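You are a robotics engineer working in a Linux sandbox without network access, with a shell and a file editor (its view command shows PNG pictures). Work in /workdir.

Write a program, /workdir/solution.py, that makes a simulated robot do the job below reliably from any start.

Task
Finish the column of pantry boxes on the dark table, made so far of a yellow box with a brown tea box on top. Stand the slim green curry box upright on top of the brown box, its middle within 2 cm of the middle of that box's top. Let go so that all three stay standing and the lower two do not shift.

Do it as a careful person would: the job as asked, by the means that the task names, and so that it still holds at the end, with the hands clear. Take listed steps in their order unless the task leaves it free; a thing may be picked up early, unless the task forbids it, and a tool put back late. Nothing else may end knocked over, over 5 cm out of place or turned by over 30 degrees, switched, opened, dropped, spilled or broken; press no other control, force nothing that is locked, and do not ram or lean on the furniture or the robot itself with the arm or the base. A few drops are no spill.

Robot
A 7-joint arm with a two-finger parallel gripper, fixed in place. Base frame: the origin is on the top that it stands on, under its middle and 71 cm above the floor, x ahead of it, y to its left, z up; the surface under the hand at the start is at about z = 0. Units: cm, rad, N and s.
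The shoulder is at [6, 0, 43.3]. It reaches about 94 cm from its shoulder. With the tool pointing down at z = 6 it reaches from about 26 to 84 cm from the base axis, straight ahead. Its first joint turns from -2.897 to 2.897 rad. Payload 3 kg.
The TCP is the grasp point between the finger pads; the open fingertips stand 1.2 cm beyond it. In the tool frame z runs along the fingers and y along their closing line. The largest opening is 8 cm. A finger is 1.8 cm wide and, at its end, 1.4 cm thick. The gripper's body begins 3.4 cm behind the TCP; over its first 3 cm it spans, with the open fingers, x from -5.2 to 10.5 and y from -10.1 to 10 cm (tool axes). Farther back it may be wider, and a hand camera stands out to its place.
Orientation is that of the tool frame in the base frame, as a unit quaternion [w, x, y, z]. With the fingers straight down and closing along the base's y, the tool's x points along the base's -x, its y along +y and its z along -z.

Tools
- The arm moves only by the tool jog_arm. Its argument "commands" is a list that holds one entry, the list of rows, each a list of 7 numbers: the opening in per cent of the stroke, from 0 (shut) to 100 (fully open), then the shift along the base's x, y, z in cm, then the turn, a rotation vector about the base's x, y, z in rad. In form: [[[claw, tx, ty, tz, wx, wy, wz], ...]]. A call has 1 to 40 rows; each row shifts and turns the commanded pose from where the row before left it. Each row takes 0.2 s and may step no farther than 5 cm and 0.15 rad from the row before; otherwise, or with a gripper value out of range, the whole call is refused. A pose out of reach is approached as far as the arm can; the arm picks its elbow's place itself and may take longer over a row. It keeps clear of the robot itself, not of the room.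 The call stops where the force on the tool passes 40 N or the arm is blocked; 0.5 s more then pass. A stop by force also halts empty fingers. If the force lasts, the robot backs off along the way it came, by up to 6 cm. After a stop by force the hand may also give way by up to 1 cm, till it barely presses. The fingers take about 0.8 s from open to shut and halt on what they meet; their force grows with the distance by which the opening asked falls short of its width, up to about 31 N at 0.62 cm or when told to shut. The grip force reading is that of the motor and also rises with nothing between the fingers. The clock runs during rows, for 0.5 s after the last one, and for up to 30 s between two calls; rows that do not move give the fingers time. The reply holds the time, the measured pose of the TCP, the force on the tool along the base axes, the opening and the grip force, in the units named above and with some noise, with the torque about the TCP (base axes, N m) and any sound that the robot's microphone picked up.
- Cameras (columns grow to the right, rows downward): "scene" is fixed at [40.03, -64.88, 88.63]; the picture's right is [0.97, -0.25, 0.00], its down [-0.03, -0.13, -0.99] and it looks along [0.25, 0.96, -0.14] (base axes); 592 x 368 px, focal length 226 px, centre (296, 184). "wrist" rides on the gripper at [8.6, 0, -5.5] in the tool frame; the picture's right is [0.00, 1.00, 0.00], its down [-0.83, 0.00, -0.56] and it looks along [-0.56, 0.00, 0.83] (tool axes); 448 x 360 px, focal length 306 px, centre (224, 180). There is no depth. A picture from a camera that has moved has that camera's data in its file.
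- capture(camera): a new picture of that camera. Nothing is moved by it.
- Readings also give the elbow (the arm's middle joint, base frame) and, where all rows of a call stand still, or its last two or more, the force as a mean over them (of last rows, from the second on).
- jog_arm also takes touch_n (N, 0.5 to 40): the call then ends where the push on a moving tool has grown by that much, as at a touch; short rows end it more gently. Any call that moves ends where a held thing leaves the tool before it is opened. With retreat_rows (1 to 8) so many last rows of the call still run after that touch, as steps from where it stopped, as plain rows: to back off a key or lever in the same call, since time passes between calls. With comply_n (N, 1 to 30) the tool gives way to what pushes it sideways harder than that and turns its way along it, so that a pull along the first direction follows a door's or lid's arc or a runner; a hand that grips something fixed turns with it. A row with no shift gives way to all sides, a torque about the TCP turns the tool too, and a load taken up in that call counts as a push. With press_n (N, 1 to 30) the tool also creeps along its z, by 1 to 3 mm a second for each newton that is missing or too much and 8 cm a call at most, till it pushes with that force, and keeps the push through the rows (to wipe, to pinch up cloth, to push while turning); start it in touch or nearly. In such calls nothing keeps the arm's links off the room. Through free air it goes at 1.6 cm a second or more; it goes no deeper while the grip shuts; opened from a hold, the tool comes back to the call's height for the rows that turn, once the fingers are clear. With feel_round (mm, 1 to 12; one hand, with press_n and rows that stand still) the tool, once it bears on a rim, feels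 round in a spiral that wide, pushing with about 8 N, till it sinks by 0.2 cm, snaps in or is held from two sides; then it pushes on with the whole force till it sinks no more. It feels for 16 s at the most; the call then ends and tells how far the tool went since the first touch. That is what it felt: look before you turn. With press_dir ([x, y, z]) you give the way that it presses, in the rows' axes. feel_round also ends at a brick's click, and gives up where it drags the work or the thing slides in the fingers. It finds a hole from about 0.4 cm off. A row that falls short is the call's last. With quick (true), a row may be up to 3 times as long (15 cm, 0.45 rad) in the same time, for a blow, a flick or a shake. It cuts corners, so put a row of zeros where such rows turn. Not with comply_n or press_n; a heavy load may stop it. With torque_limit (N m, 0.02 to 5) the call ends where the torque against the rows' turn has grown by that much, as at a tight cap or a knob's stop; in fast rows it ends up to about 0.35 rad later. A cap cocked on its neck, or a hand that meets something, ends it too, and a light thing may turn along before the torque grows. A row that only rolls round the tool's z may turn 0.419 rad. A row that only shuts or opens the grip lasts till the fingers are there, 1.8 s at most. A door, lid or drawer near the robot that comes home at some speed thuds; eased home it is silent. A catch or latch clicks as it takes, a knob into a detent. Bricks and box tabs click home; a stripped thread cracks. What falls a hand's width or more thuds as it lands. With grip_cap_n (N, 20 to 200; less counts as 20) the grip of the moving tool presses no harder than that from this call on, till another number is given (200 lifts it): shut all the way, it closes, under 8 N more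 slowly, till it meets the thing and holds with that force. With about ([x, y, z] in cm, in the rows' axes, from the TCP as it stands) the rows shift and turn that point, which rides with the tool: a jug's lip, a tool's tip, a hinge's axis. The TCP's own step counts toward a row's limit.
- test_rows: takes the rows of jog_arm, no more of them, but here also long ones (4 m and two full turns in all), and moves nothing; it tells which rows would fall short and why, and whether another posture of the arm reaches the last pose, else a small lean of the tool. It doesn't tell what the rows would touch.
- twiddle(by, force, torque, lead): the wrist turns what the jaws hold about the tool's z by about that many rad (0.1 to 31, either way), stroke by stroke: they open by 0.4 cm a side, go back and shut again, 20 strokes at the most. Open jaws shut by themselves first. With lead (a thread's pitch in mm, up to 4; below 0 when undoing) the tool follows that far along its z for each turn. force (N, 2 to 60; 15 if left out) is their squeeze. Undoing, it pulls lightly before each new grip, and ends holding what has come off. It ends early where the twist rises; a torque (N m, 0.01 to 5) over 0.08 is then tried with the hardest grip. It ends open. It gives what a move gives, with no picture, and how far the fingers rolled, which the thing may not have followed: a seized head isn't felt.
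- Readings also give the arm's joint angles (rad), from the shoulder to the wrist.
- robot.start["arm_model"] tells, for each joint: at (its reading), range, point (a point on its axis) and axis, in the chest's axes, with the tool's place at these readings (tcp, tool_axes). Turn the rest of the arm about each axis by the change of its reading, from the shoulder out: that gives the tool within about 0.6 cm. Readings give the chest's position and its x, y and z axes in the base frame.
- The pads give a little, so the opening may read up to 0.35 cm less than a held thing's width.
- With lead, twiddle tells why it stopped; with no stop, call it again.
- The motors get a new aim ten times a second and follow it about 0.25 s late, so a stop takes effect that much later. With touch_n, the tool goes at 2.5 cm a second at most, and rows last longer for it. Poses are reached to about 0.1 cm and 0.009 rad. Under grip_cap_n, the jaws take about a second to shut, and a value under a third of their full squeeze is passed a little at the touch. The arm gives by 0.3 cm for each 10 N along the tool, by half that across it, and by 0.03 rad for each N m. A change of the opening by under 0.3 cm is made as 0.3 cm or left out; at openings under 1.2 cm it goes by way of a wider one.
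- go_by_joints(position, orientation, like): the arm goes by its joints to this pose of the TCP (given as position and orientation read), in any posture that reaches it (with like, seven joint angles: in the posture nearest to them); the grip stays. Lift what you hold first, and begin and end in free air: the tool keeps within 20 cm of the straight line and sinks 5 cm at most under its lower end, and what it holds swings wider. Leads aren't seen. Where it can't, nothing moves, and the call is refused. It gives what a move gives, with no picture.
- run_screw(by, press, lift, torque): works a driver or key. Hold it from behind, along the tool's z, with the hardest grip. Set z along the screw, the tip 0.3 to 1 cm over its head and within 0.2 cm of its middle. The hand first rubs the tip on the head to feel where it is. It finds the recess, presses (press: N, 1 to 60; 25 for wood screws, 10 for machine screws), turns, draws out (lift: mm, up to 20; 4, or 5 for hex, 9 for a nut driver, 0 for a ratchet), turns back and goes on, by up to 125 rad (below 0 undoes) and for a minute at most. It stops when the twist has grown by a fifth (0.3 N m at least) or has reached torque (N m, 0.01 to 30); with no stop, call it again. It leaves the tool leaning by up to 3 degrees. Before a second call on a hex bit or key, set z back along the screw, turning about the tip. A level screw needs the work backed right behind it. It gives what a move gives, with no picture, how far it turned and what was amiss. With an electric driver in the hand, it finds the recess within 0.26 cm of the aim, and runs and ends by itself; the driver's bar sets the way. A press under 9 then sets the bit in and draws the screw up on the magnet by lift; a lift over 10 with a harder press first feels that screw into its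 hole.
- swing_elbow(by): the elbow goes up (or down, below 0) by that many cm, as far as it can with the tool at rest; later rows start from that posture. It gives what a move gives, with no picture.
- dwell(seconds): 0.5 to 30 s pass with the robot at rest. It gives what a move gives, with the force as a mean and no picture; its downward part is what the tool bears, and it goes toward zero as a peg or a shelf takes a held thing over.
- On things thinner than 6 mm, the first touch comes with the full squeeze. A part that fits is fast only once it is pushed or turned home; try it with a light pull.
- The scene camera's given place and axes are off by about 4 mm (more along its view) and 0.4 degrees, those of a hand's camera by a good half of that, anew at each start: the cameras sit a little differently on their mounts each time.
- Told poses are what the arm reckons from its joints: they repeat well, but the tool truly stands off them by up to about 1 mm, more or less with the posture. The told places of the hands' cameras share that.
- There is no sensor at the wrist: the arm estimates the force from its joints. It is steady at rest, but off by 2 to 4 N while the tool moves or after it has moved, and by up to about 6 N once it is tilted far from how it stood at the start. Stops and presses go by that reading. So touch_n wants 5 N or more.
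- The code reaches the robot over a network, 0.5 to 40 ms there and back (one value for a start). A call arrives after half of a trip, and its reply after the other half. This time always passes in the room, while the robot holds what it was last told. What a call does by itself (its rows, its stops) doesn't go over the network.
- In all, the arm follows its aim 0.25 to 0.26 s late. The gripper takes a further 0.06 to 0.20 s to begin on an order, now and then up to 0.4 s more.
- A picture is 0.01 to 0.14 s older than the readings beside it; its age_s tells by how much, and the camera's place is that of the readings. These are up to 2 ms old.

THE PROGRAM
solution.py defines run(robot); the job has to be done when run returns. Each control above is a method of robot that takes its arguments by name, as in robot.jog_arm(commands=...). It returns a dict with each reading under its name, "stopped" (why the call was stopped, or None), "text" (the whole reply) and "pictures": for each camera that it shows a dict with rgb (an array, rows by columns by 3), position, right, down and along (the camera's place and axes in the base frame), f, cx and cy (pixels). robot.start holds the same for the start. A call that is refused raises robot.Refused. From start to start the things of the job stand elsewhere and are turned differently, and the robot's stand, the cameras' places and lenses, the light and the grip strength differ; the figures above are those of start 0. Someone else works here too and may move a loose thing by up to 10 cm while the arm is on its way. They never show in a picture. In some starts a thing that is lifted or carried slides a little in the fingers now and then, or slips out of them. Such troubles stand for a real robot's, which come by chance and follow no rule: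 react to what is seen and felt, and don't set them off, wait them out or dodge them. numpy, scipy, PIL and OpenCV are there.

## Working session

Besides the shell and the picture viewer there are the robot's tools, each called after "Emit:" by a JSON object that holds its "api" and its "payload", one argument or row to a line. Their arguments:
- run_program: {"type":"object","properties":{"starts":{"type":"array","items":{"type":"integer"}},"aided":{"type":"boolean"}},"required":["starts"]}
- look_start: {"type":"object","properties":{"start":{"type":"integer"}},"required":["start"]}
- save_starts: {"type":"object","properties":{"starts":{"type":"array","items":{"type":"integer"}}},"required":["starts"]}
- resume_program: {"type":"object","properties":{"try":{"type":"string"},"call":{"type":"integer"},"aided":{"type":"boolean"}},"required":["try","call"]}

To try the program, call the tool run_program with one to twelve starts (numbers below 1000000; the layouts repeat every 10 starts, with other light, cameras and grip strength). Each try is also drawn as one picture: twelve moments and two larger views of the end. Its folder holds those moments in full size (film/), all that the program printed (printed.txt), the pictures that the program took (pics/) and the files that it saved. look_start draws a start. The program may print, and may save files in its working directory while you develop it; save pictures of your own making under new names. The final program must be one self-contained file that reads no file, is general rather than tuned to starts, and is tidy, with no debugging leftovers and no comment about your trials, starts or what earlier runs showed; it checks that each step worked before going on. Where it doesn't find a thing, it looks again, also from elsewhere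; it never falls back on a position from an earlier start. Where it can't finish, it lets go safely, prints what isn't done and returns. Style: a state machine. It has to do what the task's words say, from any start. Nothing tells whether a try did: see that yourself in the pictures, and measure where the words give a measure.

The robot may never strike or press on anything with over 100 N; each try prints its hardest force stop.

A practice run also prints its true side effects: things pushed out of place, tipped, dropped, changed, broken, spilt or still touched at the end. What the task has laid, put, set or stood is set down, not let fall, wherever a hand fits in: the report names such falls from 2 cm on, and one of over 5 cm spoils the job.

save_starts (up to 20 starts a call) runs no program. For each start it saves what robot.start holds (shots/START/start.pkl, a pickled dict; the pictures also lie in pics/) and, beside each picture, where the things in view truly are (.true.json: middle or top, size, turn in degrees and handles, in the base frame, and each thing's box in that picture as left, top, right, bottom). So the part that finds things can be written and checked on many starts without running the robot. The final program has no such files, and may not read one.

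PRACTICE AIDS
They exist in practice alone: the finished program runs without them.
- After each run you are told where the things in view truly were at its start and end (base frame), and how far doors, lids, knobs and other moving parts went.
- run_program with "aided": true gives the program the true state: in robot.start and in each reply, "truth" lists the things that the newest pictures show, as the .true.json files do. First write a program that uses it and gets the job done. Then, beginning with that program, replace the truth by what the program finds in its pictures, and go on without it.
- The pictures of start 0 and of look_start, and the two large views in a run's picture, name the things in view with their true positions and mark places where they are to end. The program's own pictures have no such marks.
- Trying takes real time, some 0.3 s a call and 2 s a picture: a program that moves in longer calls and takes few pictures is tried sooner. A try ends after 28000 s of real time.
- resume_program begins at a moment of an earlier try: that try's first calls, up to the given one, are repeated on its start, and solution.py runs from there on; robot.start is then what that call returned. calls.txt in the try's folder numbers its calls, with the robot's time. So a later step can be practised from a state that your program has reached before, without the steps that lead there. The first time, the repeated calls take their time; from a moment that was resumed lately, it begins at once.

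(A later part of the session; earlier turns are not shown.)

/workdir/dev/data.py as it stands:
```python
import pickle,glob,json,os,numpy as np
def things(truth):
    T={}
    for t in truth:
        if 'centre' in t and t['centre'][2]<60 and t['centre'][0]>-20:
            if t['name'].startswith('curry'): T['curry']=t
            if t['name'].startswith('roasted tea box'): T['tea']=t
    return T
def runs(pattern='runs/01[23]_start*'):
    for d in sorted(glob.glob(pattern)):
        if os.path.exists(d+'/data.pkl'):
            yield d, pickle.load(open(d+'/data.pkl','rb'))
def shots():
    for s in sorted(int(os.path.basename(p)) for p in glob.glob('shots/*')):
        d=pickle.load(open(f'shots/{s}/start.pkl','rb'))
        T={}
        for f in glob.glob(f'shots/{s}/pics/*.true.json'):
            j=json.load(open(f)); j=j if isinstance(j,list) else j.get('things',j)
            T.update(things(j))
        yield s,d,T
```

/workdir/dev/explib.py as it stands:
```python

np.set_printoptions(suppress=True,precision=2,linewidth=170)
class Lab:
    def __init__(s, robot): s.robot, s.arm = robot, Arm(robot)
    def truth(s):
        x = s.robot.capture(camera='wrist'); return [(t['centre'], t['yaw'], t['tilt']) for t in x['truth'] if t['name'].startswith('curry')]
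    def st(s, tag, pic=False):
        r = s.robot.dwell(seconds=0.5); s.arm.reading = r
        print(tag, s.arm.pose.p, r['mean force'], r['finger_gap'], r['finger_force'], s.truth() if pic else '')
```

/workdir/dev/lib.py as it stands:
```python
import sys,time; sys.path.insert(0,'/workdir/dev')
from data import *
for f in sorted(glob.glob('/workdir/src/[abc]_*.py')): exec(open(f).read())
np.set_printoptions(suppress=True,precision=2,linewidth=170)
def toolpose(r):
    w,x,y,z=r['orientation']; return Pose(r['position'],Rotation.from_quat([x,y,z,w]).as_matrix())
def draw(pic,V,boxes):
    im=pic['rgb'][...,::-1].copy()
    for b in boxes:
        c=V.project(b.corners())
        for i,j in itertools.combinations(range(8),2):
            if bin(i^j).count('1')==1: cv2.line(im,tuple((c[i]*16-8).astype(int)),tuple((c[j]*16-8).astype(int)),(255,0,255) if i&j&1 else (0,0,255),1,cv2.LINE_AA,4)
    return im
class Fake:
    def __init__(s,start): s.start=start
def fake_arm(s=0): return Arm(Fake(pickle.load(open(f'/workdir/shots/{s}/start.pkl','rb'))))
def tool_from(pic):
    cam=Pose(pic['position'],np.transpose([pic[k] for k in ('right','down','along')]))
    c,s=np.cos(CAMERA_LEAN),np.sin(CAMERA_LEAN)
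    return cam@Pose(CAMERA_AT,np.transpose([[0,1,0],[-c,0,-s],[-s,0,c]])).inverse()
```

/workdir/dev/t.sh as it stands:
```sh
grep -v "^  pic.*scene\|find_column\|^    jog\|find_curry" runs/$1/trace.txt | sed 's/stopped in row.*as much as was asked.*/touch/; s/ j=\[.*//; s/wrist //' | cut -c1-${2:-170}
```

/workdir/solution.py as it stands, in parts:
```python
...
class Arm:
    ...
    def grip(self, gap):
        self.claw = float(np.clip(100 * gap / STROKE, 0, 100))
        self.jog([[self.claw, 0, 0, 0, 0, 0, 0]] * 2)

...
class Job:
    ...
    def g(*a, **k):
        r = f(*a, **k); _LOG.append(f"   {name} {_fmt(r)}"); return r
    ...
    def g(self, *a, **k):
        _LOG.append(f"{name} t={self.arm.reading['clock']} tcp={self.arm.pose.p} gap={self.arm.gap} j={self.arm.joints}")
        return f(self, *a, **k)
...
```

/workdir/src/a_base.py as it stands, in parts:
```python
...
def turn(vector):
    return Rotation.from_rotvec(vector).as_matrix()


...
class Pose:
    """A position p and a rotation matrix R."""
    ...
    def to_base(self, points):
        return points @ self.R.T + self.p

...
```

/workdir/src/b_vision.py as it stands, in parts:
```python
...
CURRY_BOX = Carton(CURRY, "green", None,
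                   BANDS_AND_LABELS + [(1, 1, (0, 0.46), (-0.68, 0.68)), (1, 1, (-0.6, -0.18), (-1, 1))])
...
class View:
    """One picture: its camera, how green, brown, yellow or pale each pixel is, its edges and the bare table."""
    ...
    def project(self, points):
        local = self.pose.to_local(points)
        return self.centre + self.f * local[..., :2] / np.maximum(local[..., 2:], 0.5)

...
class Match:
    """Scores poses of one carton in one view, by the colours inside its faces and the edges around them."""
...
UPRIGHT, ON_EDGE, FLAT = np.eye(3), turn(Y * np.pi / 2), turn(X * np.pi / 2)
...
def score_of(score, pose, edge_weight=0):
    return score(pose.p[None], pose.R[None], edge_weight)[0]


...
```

```bash
cd /workdir; grep -E "^(edge_in|tip_up|take|release)|^    jog" runs/064_start124/trace.txt | awk '/^release/{skip=1} /^edge_in/{skip=0} !skip' | cut -c1-130; sh dev/t.sh 064_start126 | sed -n '14,130p' | grep -v "^  pic"
```

```text
take t=19.6 tcp=[19.57 64.32 13.17] gap=7.99 j=[ 1.33  0.77  0.03  1.75 -0.04  0.62 -1.75]
edge_in t=81.2 tcp=[27.89 76.21  7.92] gap=7.99 j=[ 1.31  1.21 -0.02  1.15 -0.08  0.54  0.29]
    jog [29.09 77.16  4.19] y[-88.36  46.11   8.18] F=[0.1, 1.1, -0.4] M=[0.05, 0.09, 0.4] g=7.99
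    jog [28.04 77.62  4.13] y[-88.36  46.11   8.18] F=[2.1, -1.1, -1.1] M=[0.54, -0.03, 0.27] g=7.99
    jog [27.49 78.1   3.61] y[-88.44  46.68  -0.16] F=[1.5, 0.3, -0.6] M=[0.41, -0.05, 0.3] g=7.99
    jog [27.5  78.12  3.27] y[-88.45  46.66   0.01] F=[0.8, 0.0, 1.7] M=[0.09, 0.01, 0.26] g=7.99
    jog [27.49 78.18  3.05] y[-88.45  46.65   0.08] F=[-0.3, 0.7, 2.5] M=[0.09, -0.11, 0.37] g=7.99
    jog [27.51 78.08  2.67] y[-88.45  46.66   0.01] F=[-0.1, 1.0, 0.7] M=[0.17, 0.0, 0.27] g=7.99
take t=106.4 tcp=[27.51 78.08  2.67] gap=7.99 j=[ 1.31  1.47 -0.01  0.79 -0.09  0.64  0.29]
edge_in t=219.3 tcp=[23.14 72.01  7.93] gap=7.96 j=[ 1.37  1.03 -0.03  1.49 -0.11  0.36  0.36]
    jog [22.76 73.61  4.19] y[-87.97  46.88  -8.03] F=[0.5, 1.0, -0.4] M=[0.04, 0.14, 0.09] g=7.96
    jog [23.81 73.06  4.21] y[-87.59  47.6   -7.91] F=[-2.6, 3.0, -1.1] M=[-0.33, 0.05, 0.11] g=7.99
    jog [24.41 72.78  4.14] y[-87.11  49.1   -0.59] F=[-4.9, 2.3, 5.0] M=[0.01, -0.44, 0.19] g=7.96
    jog [24.43 72.8   4.1 ] y[-86.77  49.68  -1.5 ] F=[-6.5, -1.1, 11.8] M=[-0.2, -0.62, 0.05] g=7.96
    jog [24.56 72.65  3.58] y[-86.76  49.7   -1.64] F=[0.3, -0.2, -3.6] M=[0.27, 0.09, 0.13] g=7.99
edge_in t=314.1 tcp=[22.57 69.01  7.93] gap=7.96 j=[ 1.73  1.04 -0.4   1.61  0.64  0.36 -0.07]
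    jog [23.87 69.83  4.2 ] y[-86.01  50.34   8.24] F=[0.3, -1.0, -0.5] M=[0.26, -0.05, 0.41] g=7.96
    jog [22.82 70.5   4.22] y[-86.01  50.34   8.24] F=[1.2, -0.3, -1.8] M=[0.37, 0.07, 0.32] g=7.96
    jog [22.26 70.91  4.1 ] y[-86.84  49.56   1.59] F=[1.8, -4.5, 7.6] M=[0.51, 0.4, 0.27] g=7.96
    jog [22.26 70.94  4.07] y[-87.01  49.24   2.27] F=[1.2, -7.7, 13.3] M=[0.54, 0.59, 0.31] g=7.96
    jog [22.16 71.01  3.37] y[-86.92  49.43   0.67] F=[-1.0, 0.1, 8.1] M=[0.09, 0.09, 0.13] g=7.99
    jog [22.12 70.96  2.99] y[-86.76  49.72   0.26] F=[0.0, 2.7, 6.1] M=[0.09, 0.14, 0.34] g=7.99
    jog [22.14 70.96  2.75] y[-86.76  49.72   0.26] F=[-0.7, 1.5, 6.4] M=[0.03, 0.03, 0.24] g=7.99
    jog [22.12 70.99  2.43] y[-86.76  49.72   0.26] F=[-1.4, 1.9, 5.4] M=[-0.13, -0.11, 0.3] g=7.99
take t=342.1 tcp=[22.12 70.99  2.43] gap=7.99 j=[ 1.68  1.21 -0.35  1.42  0.6   0.36 -0.01]
edge_in t=436.6 tcp=[29.34 66.09  7.91] gap=7.99 j=[ 1.73  1.09 -0.53  1.54  0.38  0.58  1.16]
    jog [30.6  67.08  4.18] y[-0.35 99.67 -8.1 ] F=[1.3, 1.1, 0.3] M=[0.04, 0.03, 0.21] g=7.99
    jog [30.62 65.97  4.2 ] y[-0.37 99.69 -7.91] F=[0.7, 2.5, -0.5] M=[-0.16, 0.36, 0.03] g=7.99
    jog [30.6  65.32  3.64] y[  0.22 100.    -0.17] F=[0.3, -1.0, 0.7] M=[0.09, 0.14, 0.31] g=7.99
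    jog [30.59 65.24  3.21] y[  0.22 100.    -0.17] F=[0.6, 1.0, 2.0] M=[-0.08, 0.21, 0.35] g=7.99
    jog [30.59 65.25  3.  ] y[  0.22 100.    -0.17] F=[-0.2, -2.3, 5.4] M=[-0.02, 0.01, 0.04] g=7.99
    jog [30.56 65.23  2.68] y[  0.22 100.    -0.17] F=[2.0, 0.2, 3.6] M=[-0.06, 0.37, 0.37] g=7.99
take t=461.7 tcp=[30.56 65.23  2.68] gap=7.99 j=[ 1.67  1.19 -0.48  1.47  0.36  0.53  1.17]
edge_in t=538.8 tcp=[35.66 66.03  7.94] gap=7.99 j=[ 1.44  1.24 -0.54  1.13  0.86  1.13  0.72]
    jog [34.12 66.87  4.2 ] y[ 0.9  99.64 -8.39] F=[1.8, 0.6, -1.1] M=[-0.02, 0.3, 0.16] g=7.99
    jog [34.08 65.69  4.17] y[ 2.53 99.63 -8.2 ] F=[0.5, 0.6, -1.0] M=[0.12, 0.41, 0.27] g=7.99
    jog [33.85 65.01  3.85] y[ 4.98 99.87 -0.46] F=[0.0, 0.1, -0.6] M=[-0.01, 0.28, 0.28] g=7.99
    jog [33.86 65.04  3.57] y[ 4.98 99.87 -0.46] F=[-0.1, -1.4, 3.4] M=[-0.07, 0.08, 0.33] g=7.99
    jog [33.89 65.08  3.29] y[ 4.81 99.88 -0.23] F=[1.1, 0.3, 3.4] M=[0.17, 0.31, 0.43] g=7.99
    jog [33.87 65.05  2.95] y[ 5.03 99.87 -0.06] F=[2.1, 1.2, 4.5] M=[0.06, 0.03, 0.33] g=7.99
    jog [33.87 65.05  2.61] y[ 5.01 99.87 -0.25] F=[1.2, 0.5, 1.9] M=[0.06, 0.14, 0.47] g=7.99
tip_up t=565.5 tcp=[33.87 65.05  2.61] gap=7.99 j=[ 1.45  1.29 -0.5   1.16  0.9   1.03  0.73]
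    jog [33.54 64.97  4.87] y[ 4.81 99.88 -0.23] F=[0.9, 0.7, -1.4] M=[-0.14, 0.29, 0.03] g=7.99
    jog [24.92 65.55 16.18] y[ 5.03 99.87 -0.06] F=[1.4, 0.4, 0.7] M=[0.01, 0.0, 0.19] g=7.99
   DROP at 5 of 22 4.3
back_off t=29.6 tcp=[18.22 61.57 25.34] gap=4.48
survey t=32.5 tcp=[18.18 61.56 35.99] gap=8.0
inspect t=45.2 tcp=[12.75 32.67 49.02] gap=8.0
   find_fallen [20.14 51.81  2.62] top[-0.29 -0.95  0.13] front[0.08 0.11 0.99]
approach t=52.9 tcp=[26.48 49.29 49.02] gap=8.0
   PLAN (([-0.  ,  1.19, -6.24]), ([-0.  , -0.97,  0.26]), ([-0.9,  4. ,  1.2]), 'goal', ([22. , 64. ,  1.4]), ([-0.97, -0.23,  0.  ]), ([0., 0., 1.]), np.float64(35.0), 
   follow_curry [20.01 51.94  2.62] rot[ 82. -11. -17.] c0.76 e0.71 v1.00
   follow_curry [20.66 51.89  2.62] rot[ 82. -10. -15.] c0.50 e0.23 v0.43
edge_in t=81.8 tcp=[22.91 59.77  7.99] gap=8.0
   STOP [23.45 57.89  4.43] F=[-1.6, -3.6, 1.4] touch
   STOP [21.65 58.47  4.11] F=[-0.8, -2.9, 4.7] touch
   follow_curry [21.03 51.85  2.29] rot[ 81. -16. -18.] c0.52 e0.23 v0.40
   follow_curry [21.47 51.81  2.35] rot[ 81. -18. -20.] c0.45 e0.28 v0.42
take t=124.8 tcp=[23.61 57.01  2.65] gap=8.02
   find_held [ 4.34 -0.12  3.36] rot[-52.  52. -79.] c0.51 e0.31 v0.54
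lift t=126.0 tcp=[23.61 57.    2.6 ] gap=8.0
   find_held [ 4.31 -0.13  3.37] rot[-52.  52. -79.] c0.51 e0.32 v0.54
turn_over t=128.1 tcp=[23.13 56.81  5.11] gap=8.0
   find_held [ 4.33 -0.13  3.4 ] rot[-52.  52. -79.] c0.55 e0.30 v0.54
   find_held [ 4.36 -0.15  3.36] rot[-52.  52. -79.] c0.58 e0.31 v0.54
   STOP [27.18 65.39  2.61] F=[-0.8, -1.3, -0.9] touch
   find_held [ 4.34 -0.14  3.38] rot[-52.  52. -79.] c0.60 e0.32 v0.54
release t=145.4 tcp=[27.18 65.39  2.61] gap=8.0
twist_off t=146.8 tcp=[27.1  65.32  2.64] gap=8.0
   find_held [ 4.5  -0.16  3.84] rot[-52.  52. -79.] c0.57 e0.34 v0.56
   find_held [ 4.78 -0.14  4.53] rot[-52.  52. -79.] c0.54 e0.34 v0.55
   find_held [ 5.5  -0.17  5.29] rot[-57.  57. -76.] c0.63 e0.29 v0.43
survey t=168.4 tcp=[29.13 65.92 35.91] gap=8.0
inspect t=175.1 tcp=[34.71 56.78 53.04] gap=8.0
   find_fallen [19.67 63.7   1.4 ] top[-0.98 -0.22 -0.  ] front[-0. -0.  1.]
approach t=187.1 tcp=[27.05 61.67 49.01] gap=8.0
   PLAN (([0.  , 1.19, 6.24]), ([ 0.  , -0.97, -0.26]), ([0.9, 4. , 1.2]), 'goal', ([15.19, 62.69,  8.  ]), ([0., 0., 1.]), ([ 0.98,  0.22, -0.  ]), None, 14, ([ 1.54,  0
   follow_curry [20.21 63.67  1.4 ] rot[ 75. -60. -60.] c0.74 e0.49 v0.74
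   follow_curry [19.85 63.47  1.4 ] rot[ 75. -60. -60.] c0.64 e0.57 v1.00
edge_in t=211.5 tcp=[12.77 62.03  8.  ] gap=8.0
   STOP [13.96 61.24  4.61] F=[-1.5, -1.7, 2.3] touch
   STOP [13.53 62.97  3.87] F=[-1.0, 0.0, 1.2] touch
   follow_curry [19.91 63.13  1.43] rot[ 76. -58. -58.] c0.74 e0.50 v1.00
tip_up t=240.4 tcp=[14.11 61.22  2.34] gap=8.0
release t=247.4 tcp=[15.84 61.81 16.21] gap=8.0
twist_off t=248.3 tcp=[15.83 61.81 16.21] gap=8.0
   find_held [1.   0.88 3.32] rot[ 119. -119.  -16.] c0.29 e0.14 v0.43
   find_held [2.28 1.48 1.4 ] rot[ 123. -123.   -8.] c0.34 e0.06 v0.15
   find_held [2.43 1.41 1.57] rot[ 124. -124.   -7.] c0.33 e0.07 v0.15
   find_held [2.55 1.38 1.5 ] rot[ 124. -123.   -8.] c0.38 e0.07 v0.15
   find_held [2.4  1.33 2.04] rot[ 123. -123.  -10.] c0.34 e0.08 v0.23
survey t=278.8 tcp=[14.5  61.46 35.99] gap=8.0
inspect t=286.8 tcp=[34.64 55.93 53.11] gap=8.0
   find_fallen [20.07 63.14  2.1 ] top[-0.95 -0.31  0.06] front[ 0.07 -0.04  1.  ]
approach t=298.6 tcp=[27.29 61.03 49.  ] gap=8.0
   PLAN (([0.  , 1.19, 6.24]), ([ 0.  , -0.97, -0.26]), ([-0.9,  4. ,  1.2]), 'goal', ([28.9 , 66.06,  8.  ]), ([-0., -0.,  1.]), ([0.95, 0.3 , 0.  ]), None, 0, ([ 0.72, 
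   follow_curry [20.56 63.4   2.1 ] rot[ 76. -52. -60.] c0.79 e0.56 v0.76
   follow_curry [20.51 63.51  2.1 ] rot[ 76. -52. -60.] c0.60 e0.23 v0.43
edge_in t=316.3 tcp=[13.7  60.82  9.12] gap=8.0
   STOP [14.51 62.41  4.87] F=[-1.5, -0.6, 4.9] touch
survey t=334.7 tcp=[13.69 60.94 35.95] gap=8.0
inspect t=339.0 tcp=[34.66 55.92 53.12] gap=8.0
   find_fallen [20.05 63.11  1.4 ] top[-0.95 -0.3  -0.  ] front[-0. -0.  1.]
approach t=350.0 tcp=[27.26 61.1  49.01] gap=8.0
   PLAN (([0.  , 1.19, 6.24]), ([ 0.  , -0.97, -0.26]), ([0.9, 4. , 1.2]), 'goal', ([15.66, 61.74,  8.  ]), ([-0., -0.,  1.]), ([0.95, 0.3 , 0.  ]), None, 14, ([ 1.53,  0
   follow_curry [20.51 63.12  1.4 ] rot[ 77. -56. -56.] c0.71 e0.47 v0.72
   follow_curry [20.11 63.04  1.4 ] rot[ 77. -55. -55.] c0.60 e0.53 v1.00
edge_in t=369.2 tcp=[13.14 60.82  7.91] gap=8.0
   STOP [14.48 60.28  4.57] F=[-1.2, -0.3, 1.8] touch
   STOP [13.95 61.9   3.89] F=[-2.3, -0.3, 2.5] touch
   follow_curry [20.26 62.46  1.42] rot[ 77. -56. -56.] c0.70 e0.48 v1.00
tip_up t=398.0 tcp=[14.6  60.1   2.54] gap=8.02
release t=404.7 tcp=[16.46 60.76 16.27] gap=8.0
twist_off t=405.6 tcp=[16.46 60.76 16.27] gap=8.0
   find_held [1.24 0.73 3.32] rot[ 119. -119.  -16.] c0.33 e0.15 v0.43
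   find_held [1.16 0.71 3.65] rot[ 119. -119.  -16.] c0.35 e0.16 v0.47
   find_held [1.29 0.76 3.97] rot[ 119. -119.  -16.] c0.33 e0.17 v0.52
   find_held [1.36 0.76 3.97] rot[ 119. -119.  -16.] c0.34 e0.16 v0.52
```

```bash
cd /workdir; grep -n "find_column\|DROP" runs/064_start126/trace.txt | cut -c1-80; grep -E "^(edge_in|tip_up|take|release)|^    jog" runs/064_start126/trace.txt | awk '/^release/{skip=1} /^edge_in/{skip=0} !skip' | cut -c1-110 | head -48;  grep "pic 9 \|pic 8 " runs/064_start126/trace.txt; sh dev/t.sh 064_start126 | tail -28 | cut -c1-120
cat > dev/exp.py <<'E'

def run(robot):
    arm = Arm(robot)
    for w in (2,2,2,4.5,4.5,4.5,6,6,6,7,7,7,7.5,7.5,7.5,7.7,7.7,7.7):
        arm.grip(w); a=arm.gap; arm.grip(8); g=[arm.gap]
        for k in range(4): g.append(robot.dwell(seconds=0.5)['finger_gap'])
        print(w,a,g)
E
cat src/[abc]_*.py dev/explib.py dev/exp.py > solution.py
```

```text
4:   find_column [30.04 49.13 21.  ] rot[ 0.  0. -0.] c0.76 e0.82 v1.00
6:   find_column [30.05 50.16 21.  ] rot[ 0.  0. -0.] c0.74 e0.76 v1.00
19:   DROP at 5 of 22 4.3
25:   find_column [30.27 49.82 21.  ] rot[0. 0. 2.] c0.75 e0.80 v1.00
28:   find_column [30.21 49.87 21.  ] rot[0. 0. 2.] c0.83 e0.77 v1.00
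31:   find_column [29.99 49.54 21.  ] rot[0. 0. 2.] c0.28 e0.74 v1.00
90:   find_column [31.12 49.35 21.  ] rot[0. 0. 2.] c0.71 e0.80 v1.00
139:   find_column [31.14 49.33 21.  ] rot[0. 0. 1.] c0.72 e0.80 v1.00
157:   find_column [31.15 49.35 21.  ] rot[0. 0. 2.] c0.72 e0.80 v1.00
206:   find_column [31.16 49.33 21.  ] rot[0. 0. 2.] c0.73 e0.80 v1.00
223:   find_column [31.15 49.32 21.  ] rot[0. 0. 2.] c0.76 e0.80 v1.00
take t=21.6 tcp=[18.6  61.21 13.15] gap=8.0 j=[ 1.33  0.7   0.04  1.89 -0.05  0.56 -1.74]
edge_in t=81.8 tcp=[22.91 59.77  7.99] gap=8.0 j=[ 1.7   1.08 -0.55  1.44  0.58  1.21 -0.29]
    jog [21.69 58.43  4.25] y[-96.23  26.45  -6.3 ] F=[-0.3, -2.0, 1.9] M=[0.23, -0.08, 0.08] g=8.0
    jog [22.78 58.    4.2 ] y[-95.75  28.01  -6.83] F=[-1.3, -0.6, 1.9] M=[0.09, 0.01, -0.04] g=8.0
    jog [23.3  57.48  4.2 ] y[-92.81  37.23  -0.97] F=[-6.6, -3.1, 9.6] M=[0.23, -0.6, -0.06] g=8.0
    jog [23.31 57.55  4.36] y[-92.97  35.94  -8.02] F=[-1.9, -2.1, 1.5] M=[0.37, -0.3, 0.1] g=8.0
    jog [23.55 56.95  4.01] y[-89.78  44.01  -1.47] F=[-0.5, -2.0, 2.2] M=[0.19, -0.28, -0.03] g=8.0
    jog [23.57 56.94  3.72] y[-89.79  43.99  -1.58] F=[-0.4, -2.8, 4.9] M=[0.22, -0.36, -0.08] g=8.0
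    jog [23.58 57.    3.48] y[-89.66  44.25  -1.57] F=[0.5, -2.7, 7.3] M=[0.31, -0.32, -0.11] g=8.0
    jog [23.58 56.96  3.4 ] y[-89.62  44.35  -1.03] F=[-1.2, -3.0, 10.0] M=[0.33, -0.25, -0.13] g=8.02
    jog [23.58 57.01  3.17] y[-89.62  44.35  -1.03] F=[-0.6, -3.2, 10.9] M=[0.3, -0.23, -0.17] g=8.02
    jog [23.59 57.    2.96] y[-89.62  44.36  -0.97] F=[-0.3, -2.9, 13.5] M=[0.36, -0.24, -0.2] g=8.02
    jog [23.61 57.01  2.65] y[-89.55  44.5   -0.72] F=[-0.2, -3.1, 13.9] M=[0.44, -0.24, -0.22] g=8.02
take t=124.8 tcp=[23.61 57.01  2.65] gap=8.02 j=[ 1.67  1.13 -0.5   1.5   0.61  1.09 -0.18]
edge_in t=211.5 tcp=[12.77 62.03  8.  ] gap=8.0 j=[ 1.57  0.81 -0.1   1.88 -0.45  0.41  1.7 ]
    jog [13.55 62.97  4.24] y[-21.96  97.23  -8.  ] F=[0.0, -0.3, 2.8] M=[0.14, 0.02, -0.04] g=8.0
    jog [13.89 61.86  4.26] y[-23.93  96.77  -7.91] F=[-1.4, -1.3, 1.0] M=[0.26, -0.16, -0.16] g=8.0
    jog [14.15 61.28  3.91] y[-29.7   95.49  -0.18] F=[-2.8, 0.2, 2.4] M=[0.04, -0.21, -0.07] g=8.0
    jog [14.18 61.32  3.63] y[-29.37  95.59   0.26] F=[-3.3, -1.3, 4.7] M=[0.16, -0.17, -0.16] g=8.0
    jog [14.17 61.33  3.48] y[-29.13  95.66  -0.13] F=[-2.8, -2.6, 8.3] M=[0.07, -0.21, -0.15] g=8.02
    jog [14.1  61.3   3.08] y[-29.37  95.59   0.26] F=[-4.2, -0.8, 5.4] M=[0.21, -0.24, -0.08] g=8.0
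    jog [14.09 61.3   2.89] y[-29.35  95.6    0.07] F=[-4.4, -1.0, 7.8] M=[0.1, -0.28, -0.07] g=8.0
    jog [14.11 61.22  2.34] y[-29.51  95.55  -0.15] F=[-0.3, 0.0, 3.0] M=[0.0, 0.12, -0.06] g=8.0
tip_up t=240.4 tcp=[14.11 61.22  2.34] gap=8.0 j=[ 1.57  0.94 -0.13  1.84 -0.49  0.3   1.66]
    jog [14.3  61.29  4.61] y[-29.54  95.54   0.04] F=[-1.2, -1.1, 2.0] M=[0.09, -0.05, -0.2] g=8.0
    jog [15.84 61.81 16.21] y[-29.54  95.54   0.04] F=[-1.8, -0.2, 0.7] M=[-0.01, -0.2, -0.12] g=8.0
edge_in t=316.3 tcp=[13.7  60.82  9.12] gap=8.0 j=[ 1.    0.83  0.43  1.91 -1.05  0.52 -1.21]
edge_in t=369.2 tcp=[13.14 60.82  7.91] gap=8.0 j=[ 1.56  0.79 -0.1   1.94 -0.5   0.36  1.65]
    jog [13.94 61.91  4.22] y[-32.35  94.3   -7.76] F=[-1.4, -1.4, 2.3] M=[0.27, -0.05, -0.1] g=8.0
    jog [14.45 60.82  4.16] y[-34.15  93.7   -7.42] F=[-1.8, -1.7, 0.7] M=[0.34, -0.17, 0.0] g=8.0
    jog [14.45 60.11  3.85] y[-34.55  93.84  -0.07] F=[-2.1, -0.8, 2.4] M=[0.1, -0.03, -0.09] g=8.0
    jog [14.53 60.04  3.58] y[-34.55  93.84  -0.07] F=[-1.1, -2.2, 4.9] M=[0.1, -0.08, 0.0] g=8.0
    jog [14.55 60.06  3.48] y[-34.57  93.83   0.09] F=[-1.3, -3.9, 9.1] M=[0.14, -0.07, 0.08] g=8.02
    jog [14.59 60.07  3.18] y[-34.78  93.76   0.06] F=[-1.6, -2.8, 9.7] M=[0.01, -0.03, 0.08] g=8.02
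    jog [14.6  60.08  2.83] y[-34.59  93.83   0.29] F=[-1.5, -1.4, 8.7] M=[0.05, -0.13, 0.08] g=8.02
    jog [14.6  60.1   2.54] y[-34.59  93.83   0.29] F=[-2.6, -2.1, 8.7] M=[-0.09, -0.09, -0.02] g=8.02
tip_up t=398.0 tcp=[14.6  60.1   2.54] gap=8.02 j=[ 1.56  0.92 -0.14  1.89 -0.53  0.26  1.64]
    jog [14.68 60.13  4.48] y[-34.41  93.89   0.35] F=[-1.4, -1.1, -1.3] M=[0.26, -0.02, -0.13] g=8.0
    jog [16.46 60.76 16.27] y[-34.21  93.97   0.18] F=[-2.3, -0.2, 0.6] M=[0.13, -0.34, -0.13] g=8.0
edge_in t=475.6 tcp=[17.7  60.87  9.54] gap=8.0 j=[ 1.82  0.82 -0.38  1.96  0.52  0.32 -2.4 ]
edge_in t=534.0 tcp=[15.99 60.16  9.36] gap=8.0 j=[ 0.99  0.81  0.43  1.94 -1.43  0.58 -0.92]
  pic 8 wrist ['[20.1, 51.7, 1.4] yaw162.0 tilt90']
  pic 9 wrist ['[20.1, 51.7, 1.4] yaw162.0 tilt90']
survey t=435.3 tcp=[15.09 60.39 35.98] gap=8.0
  pic 55 ['[20.5, 62.2, 1.4] yaw110.0 tilt90']
inspect t=443.5 tcp=[34.76 55.48 53.07] gap=8.0
  pic 56 ['[20.5, 62.2, 1.4] yaw110.0 tilt90']
  pic 57 ['[20.5, 62.2, 1.4] yaw110.0 tilt90']
   find_fallen [20.26 62.15  2.6 ] top[-0.93 -0.36  0.11] front[ 0.13 -0.03  0.99]
approach t=454.7 tcp=[27.64 60.11 49.04] gap=8.0
   PLAN (([0.  , 1.19, 2.84]), ([ 0.  , -0.97, -0.26]), ([-0.9, -4. ,  1.2]), 'goal', ([24. , 64. ,  1.4]), ([-0.99,  0.
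  pic 58 ['[20.5, 62.2, 1.4] yaw110.0 tilt90']
   follow_curry [20.93 62.5   2.6 ] rot[ 75. -48. -60.] c0.83 e0.66 v0.89
  pic 59 ['[20.5, 62.2, 1.4] yaw110.0 tilt90']
   follow_curry [20.93 62.82  2.6 ] rot[ 74. -48. -60.] c0.36 e0.27 v0.69
edge_in t=475.6 tcp=[17.7  60.87  9.54] gap=8.0
survey t=495.3 tcp=[17.84 61.19 36.03] gap=8.0
  pic 61 ['[20.5, 62.2, 1.4] yaw110.0 tilt90']
inspect t=500.1 tcp=[34.85 55.41 53.08] gap=8.0
  pic 62 ['[20.5, 62.2, 1.4] yaw110.0 tilt90']
  pic 63 ['[20.5, 62.2, 1.4] yaw110.0 tilt90']
   find_fallen [20.26 62.13  2.63] top[-0.92 -0.37  0.12] front[ 0.14 -0.03  0.99]
approach t=511.4 tcp=[27.55 60.01 49.  ] gap=8.0
   PLAN (([0.  , 1.29, 3.22]), ([ 0.  , -0.87, -0.5 ]), ([-0.9,  4. ,  1.2]), 'goal', ([24. , 64. ,  1.4]), ([-0.78,  0.
  pic 64 ['[20.5, 62.2, 1.4] yaw110.0 tilt90']
   follow_curry [20.82 62.42  2.63] rot[ 74. -48. -60.] c0.77 e0.73 v1.00
  pic 65 ['[20.5, 62.2, 1.4] yaw110.0 tilt90']
   follow_curry [20.72 62.52  2.63] rot[ 75. -47. -59.] c0.46 e0.34 v0.82
edge_in t=534.0 tcp=[15.99 60.16  9.36] gap=8.0
   STOP [17.69 62.09  5.02] F=[0.2, -0.7, 2.1] touch
let_go t=553.7 tcp=[15.97 60.14 35.96] gap=8.0
```

Emit:
{"api": "resume_program", "payload": {
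  "try": "064_start124",
  "call": 1
}}

```text
start 124: the program ran to its end; ended at 115 s after 108 calls; force stops 0; side effects: none; picture: runs/065_start124/film.png
truly, at the start (base frame, cm): curry roux box middle [19.5, 64.5, 8.0], turned 180.0 degrees; roasted tea box middle [30.0, 50.0, 21.0], turned 180.0 degrees
truly, at the end (base frame, cm): curry roux box middle [19.5, 64.5, 8.0], turned 180.0 degrees; roasted tea box middle [30.0, 50.0, 21.0], turned 180.0 degrees
2 2.02 [7.99, 7.99, 7.99, 7.99, 7.99]
2 2.02 [7.99, 7.99, 7.99, 7.99, 7.99]
2 1.98 [7.96, 7.96, 7.96, 7.96, 7.96]
4.5 4.46 [7.96, 7.96, 7.96, 7.96, 7.96]
4.5 4.46 [7.96, 7.96, 7.96, 7.96, 7.96]
4.5 4.46 [7.96, 7.96, 7.96, 7.96, 7.96]
6 5.98 [7.96, 7.96, 7.96, 7.96, 7.96]
6 5.98 [7.96, 7.96, 7.96, 7.96, 7.96]
6 5.98 [7.96, 7.96, 7.96, 7.96, 7.96]
7 6.95 [7.96, 7.96, 7.96, 7.96, 7.96]
7 6.95 [7.96, 7.96, 7.96, 7.96, 7.96]
7 6.95 [7.96, 7.96, 7.96, 7.96, 7.96]
7.5 7.45 [7.96, 7.96, 7.96, 7.96, 7.96]
7.5 7.45 [7.96, 7.96, 7.96, 7.96, 7.96]
7.5 7.45 [7.96, 7.96, 7.96, 7.96, 7.96]
7.7 7.96 [7.96, 7.96, 7.96, 7.96, 7.96]
7.7 7.96 [7.96, 7.96, 7.96, 7.96, 7.96]
7.7 7.96 [7.96, 7.96, 7.96, 7.96, 7.96]
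```

```bash
cd /workdir; cat > /tmp/rect.py <<'E'
import sys,pickle
sys.path.insert(0,'/workdir/dev')
from lib import *
out=[]
for d,i,sgn in (('059_start36',36,1),('059_start36',37,1),('064_start126',64,1),('064_start124',69,-1)):
    x=pickle.load(open(f'/workdir/runs/{d}/pics.pkl','rb'))[i]; T=[t for t in x['truth'] if t['name'].startswith('curry')][0]
    v=View(x['pictures']['wrist']); m=Match(v,CURRY_BOX)
    c=[Pose(T['centre'],turn(Z*np.radians(T['yaw']+k))@R) for k in (0,180) for R in (FLAT,FLAT.T)]
    p=max(c,key=lambda p:score_of(m.score,p))
    S=36; gx,gz=np.meshgrid((np.arange(10*S)+.5)/S-5,9-(np.arange(18*S)+.5)/S)
    uv=v.project(p.to_base(np.stack([gx,np.full_like(gx,1.4*np.sign(p.R[2,1])),gz],-1)))-0.5
    im=cv2.remap(np.ascontiguousarray(x['pictures']['wrist']['rgb']),uv[...,0].astype('f'),uv[...,1].astype('f'),cv2.INTER_CUBIC)
    for z in range(-8,9,2): cv2.line(im,(0,(9-z)*S),(25,(9-z)*S),(255,0,0),1); cv2.line(im,(10*S-25,(9-z)*S),(10*S,(9-z)*S),(255,0,0),1)
    for a in (-4,4): cv2.line(im,((5+a)*S,0),((5+a)*S,25),(255,0,0),1); cv2.line(im,((5+a)*S,18*S-25),((5+a)*S,18*S),(255,0,0),1)
    out.append(im); print(p.R[2,1])
cv2.imwrite('/tmp/m.png',np.hstack(out)[...,::-1])
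E
python /tmp/rect.py
```

```text
1.0
1.0
1.0
-1.0
```

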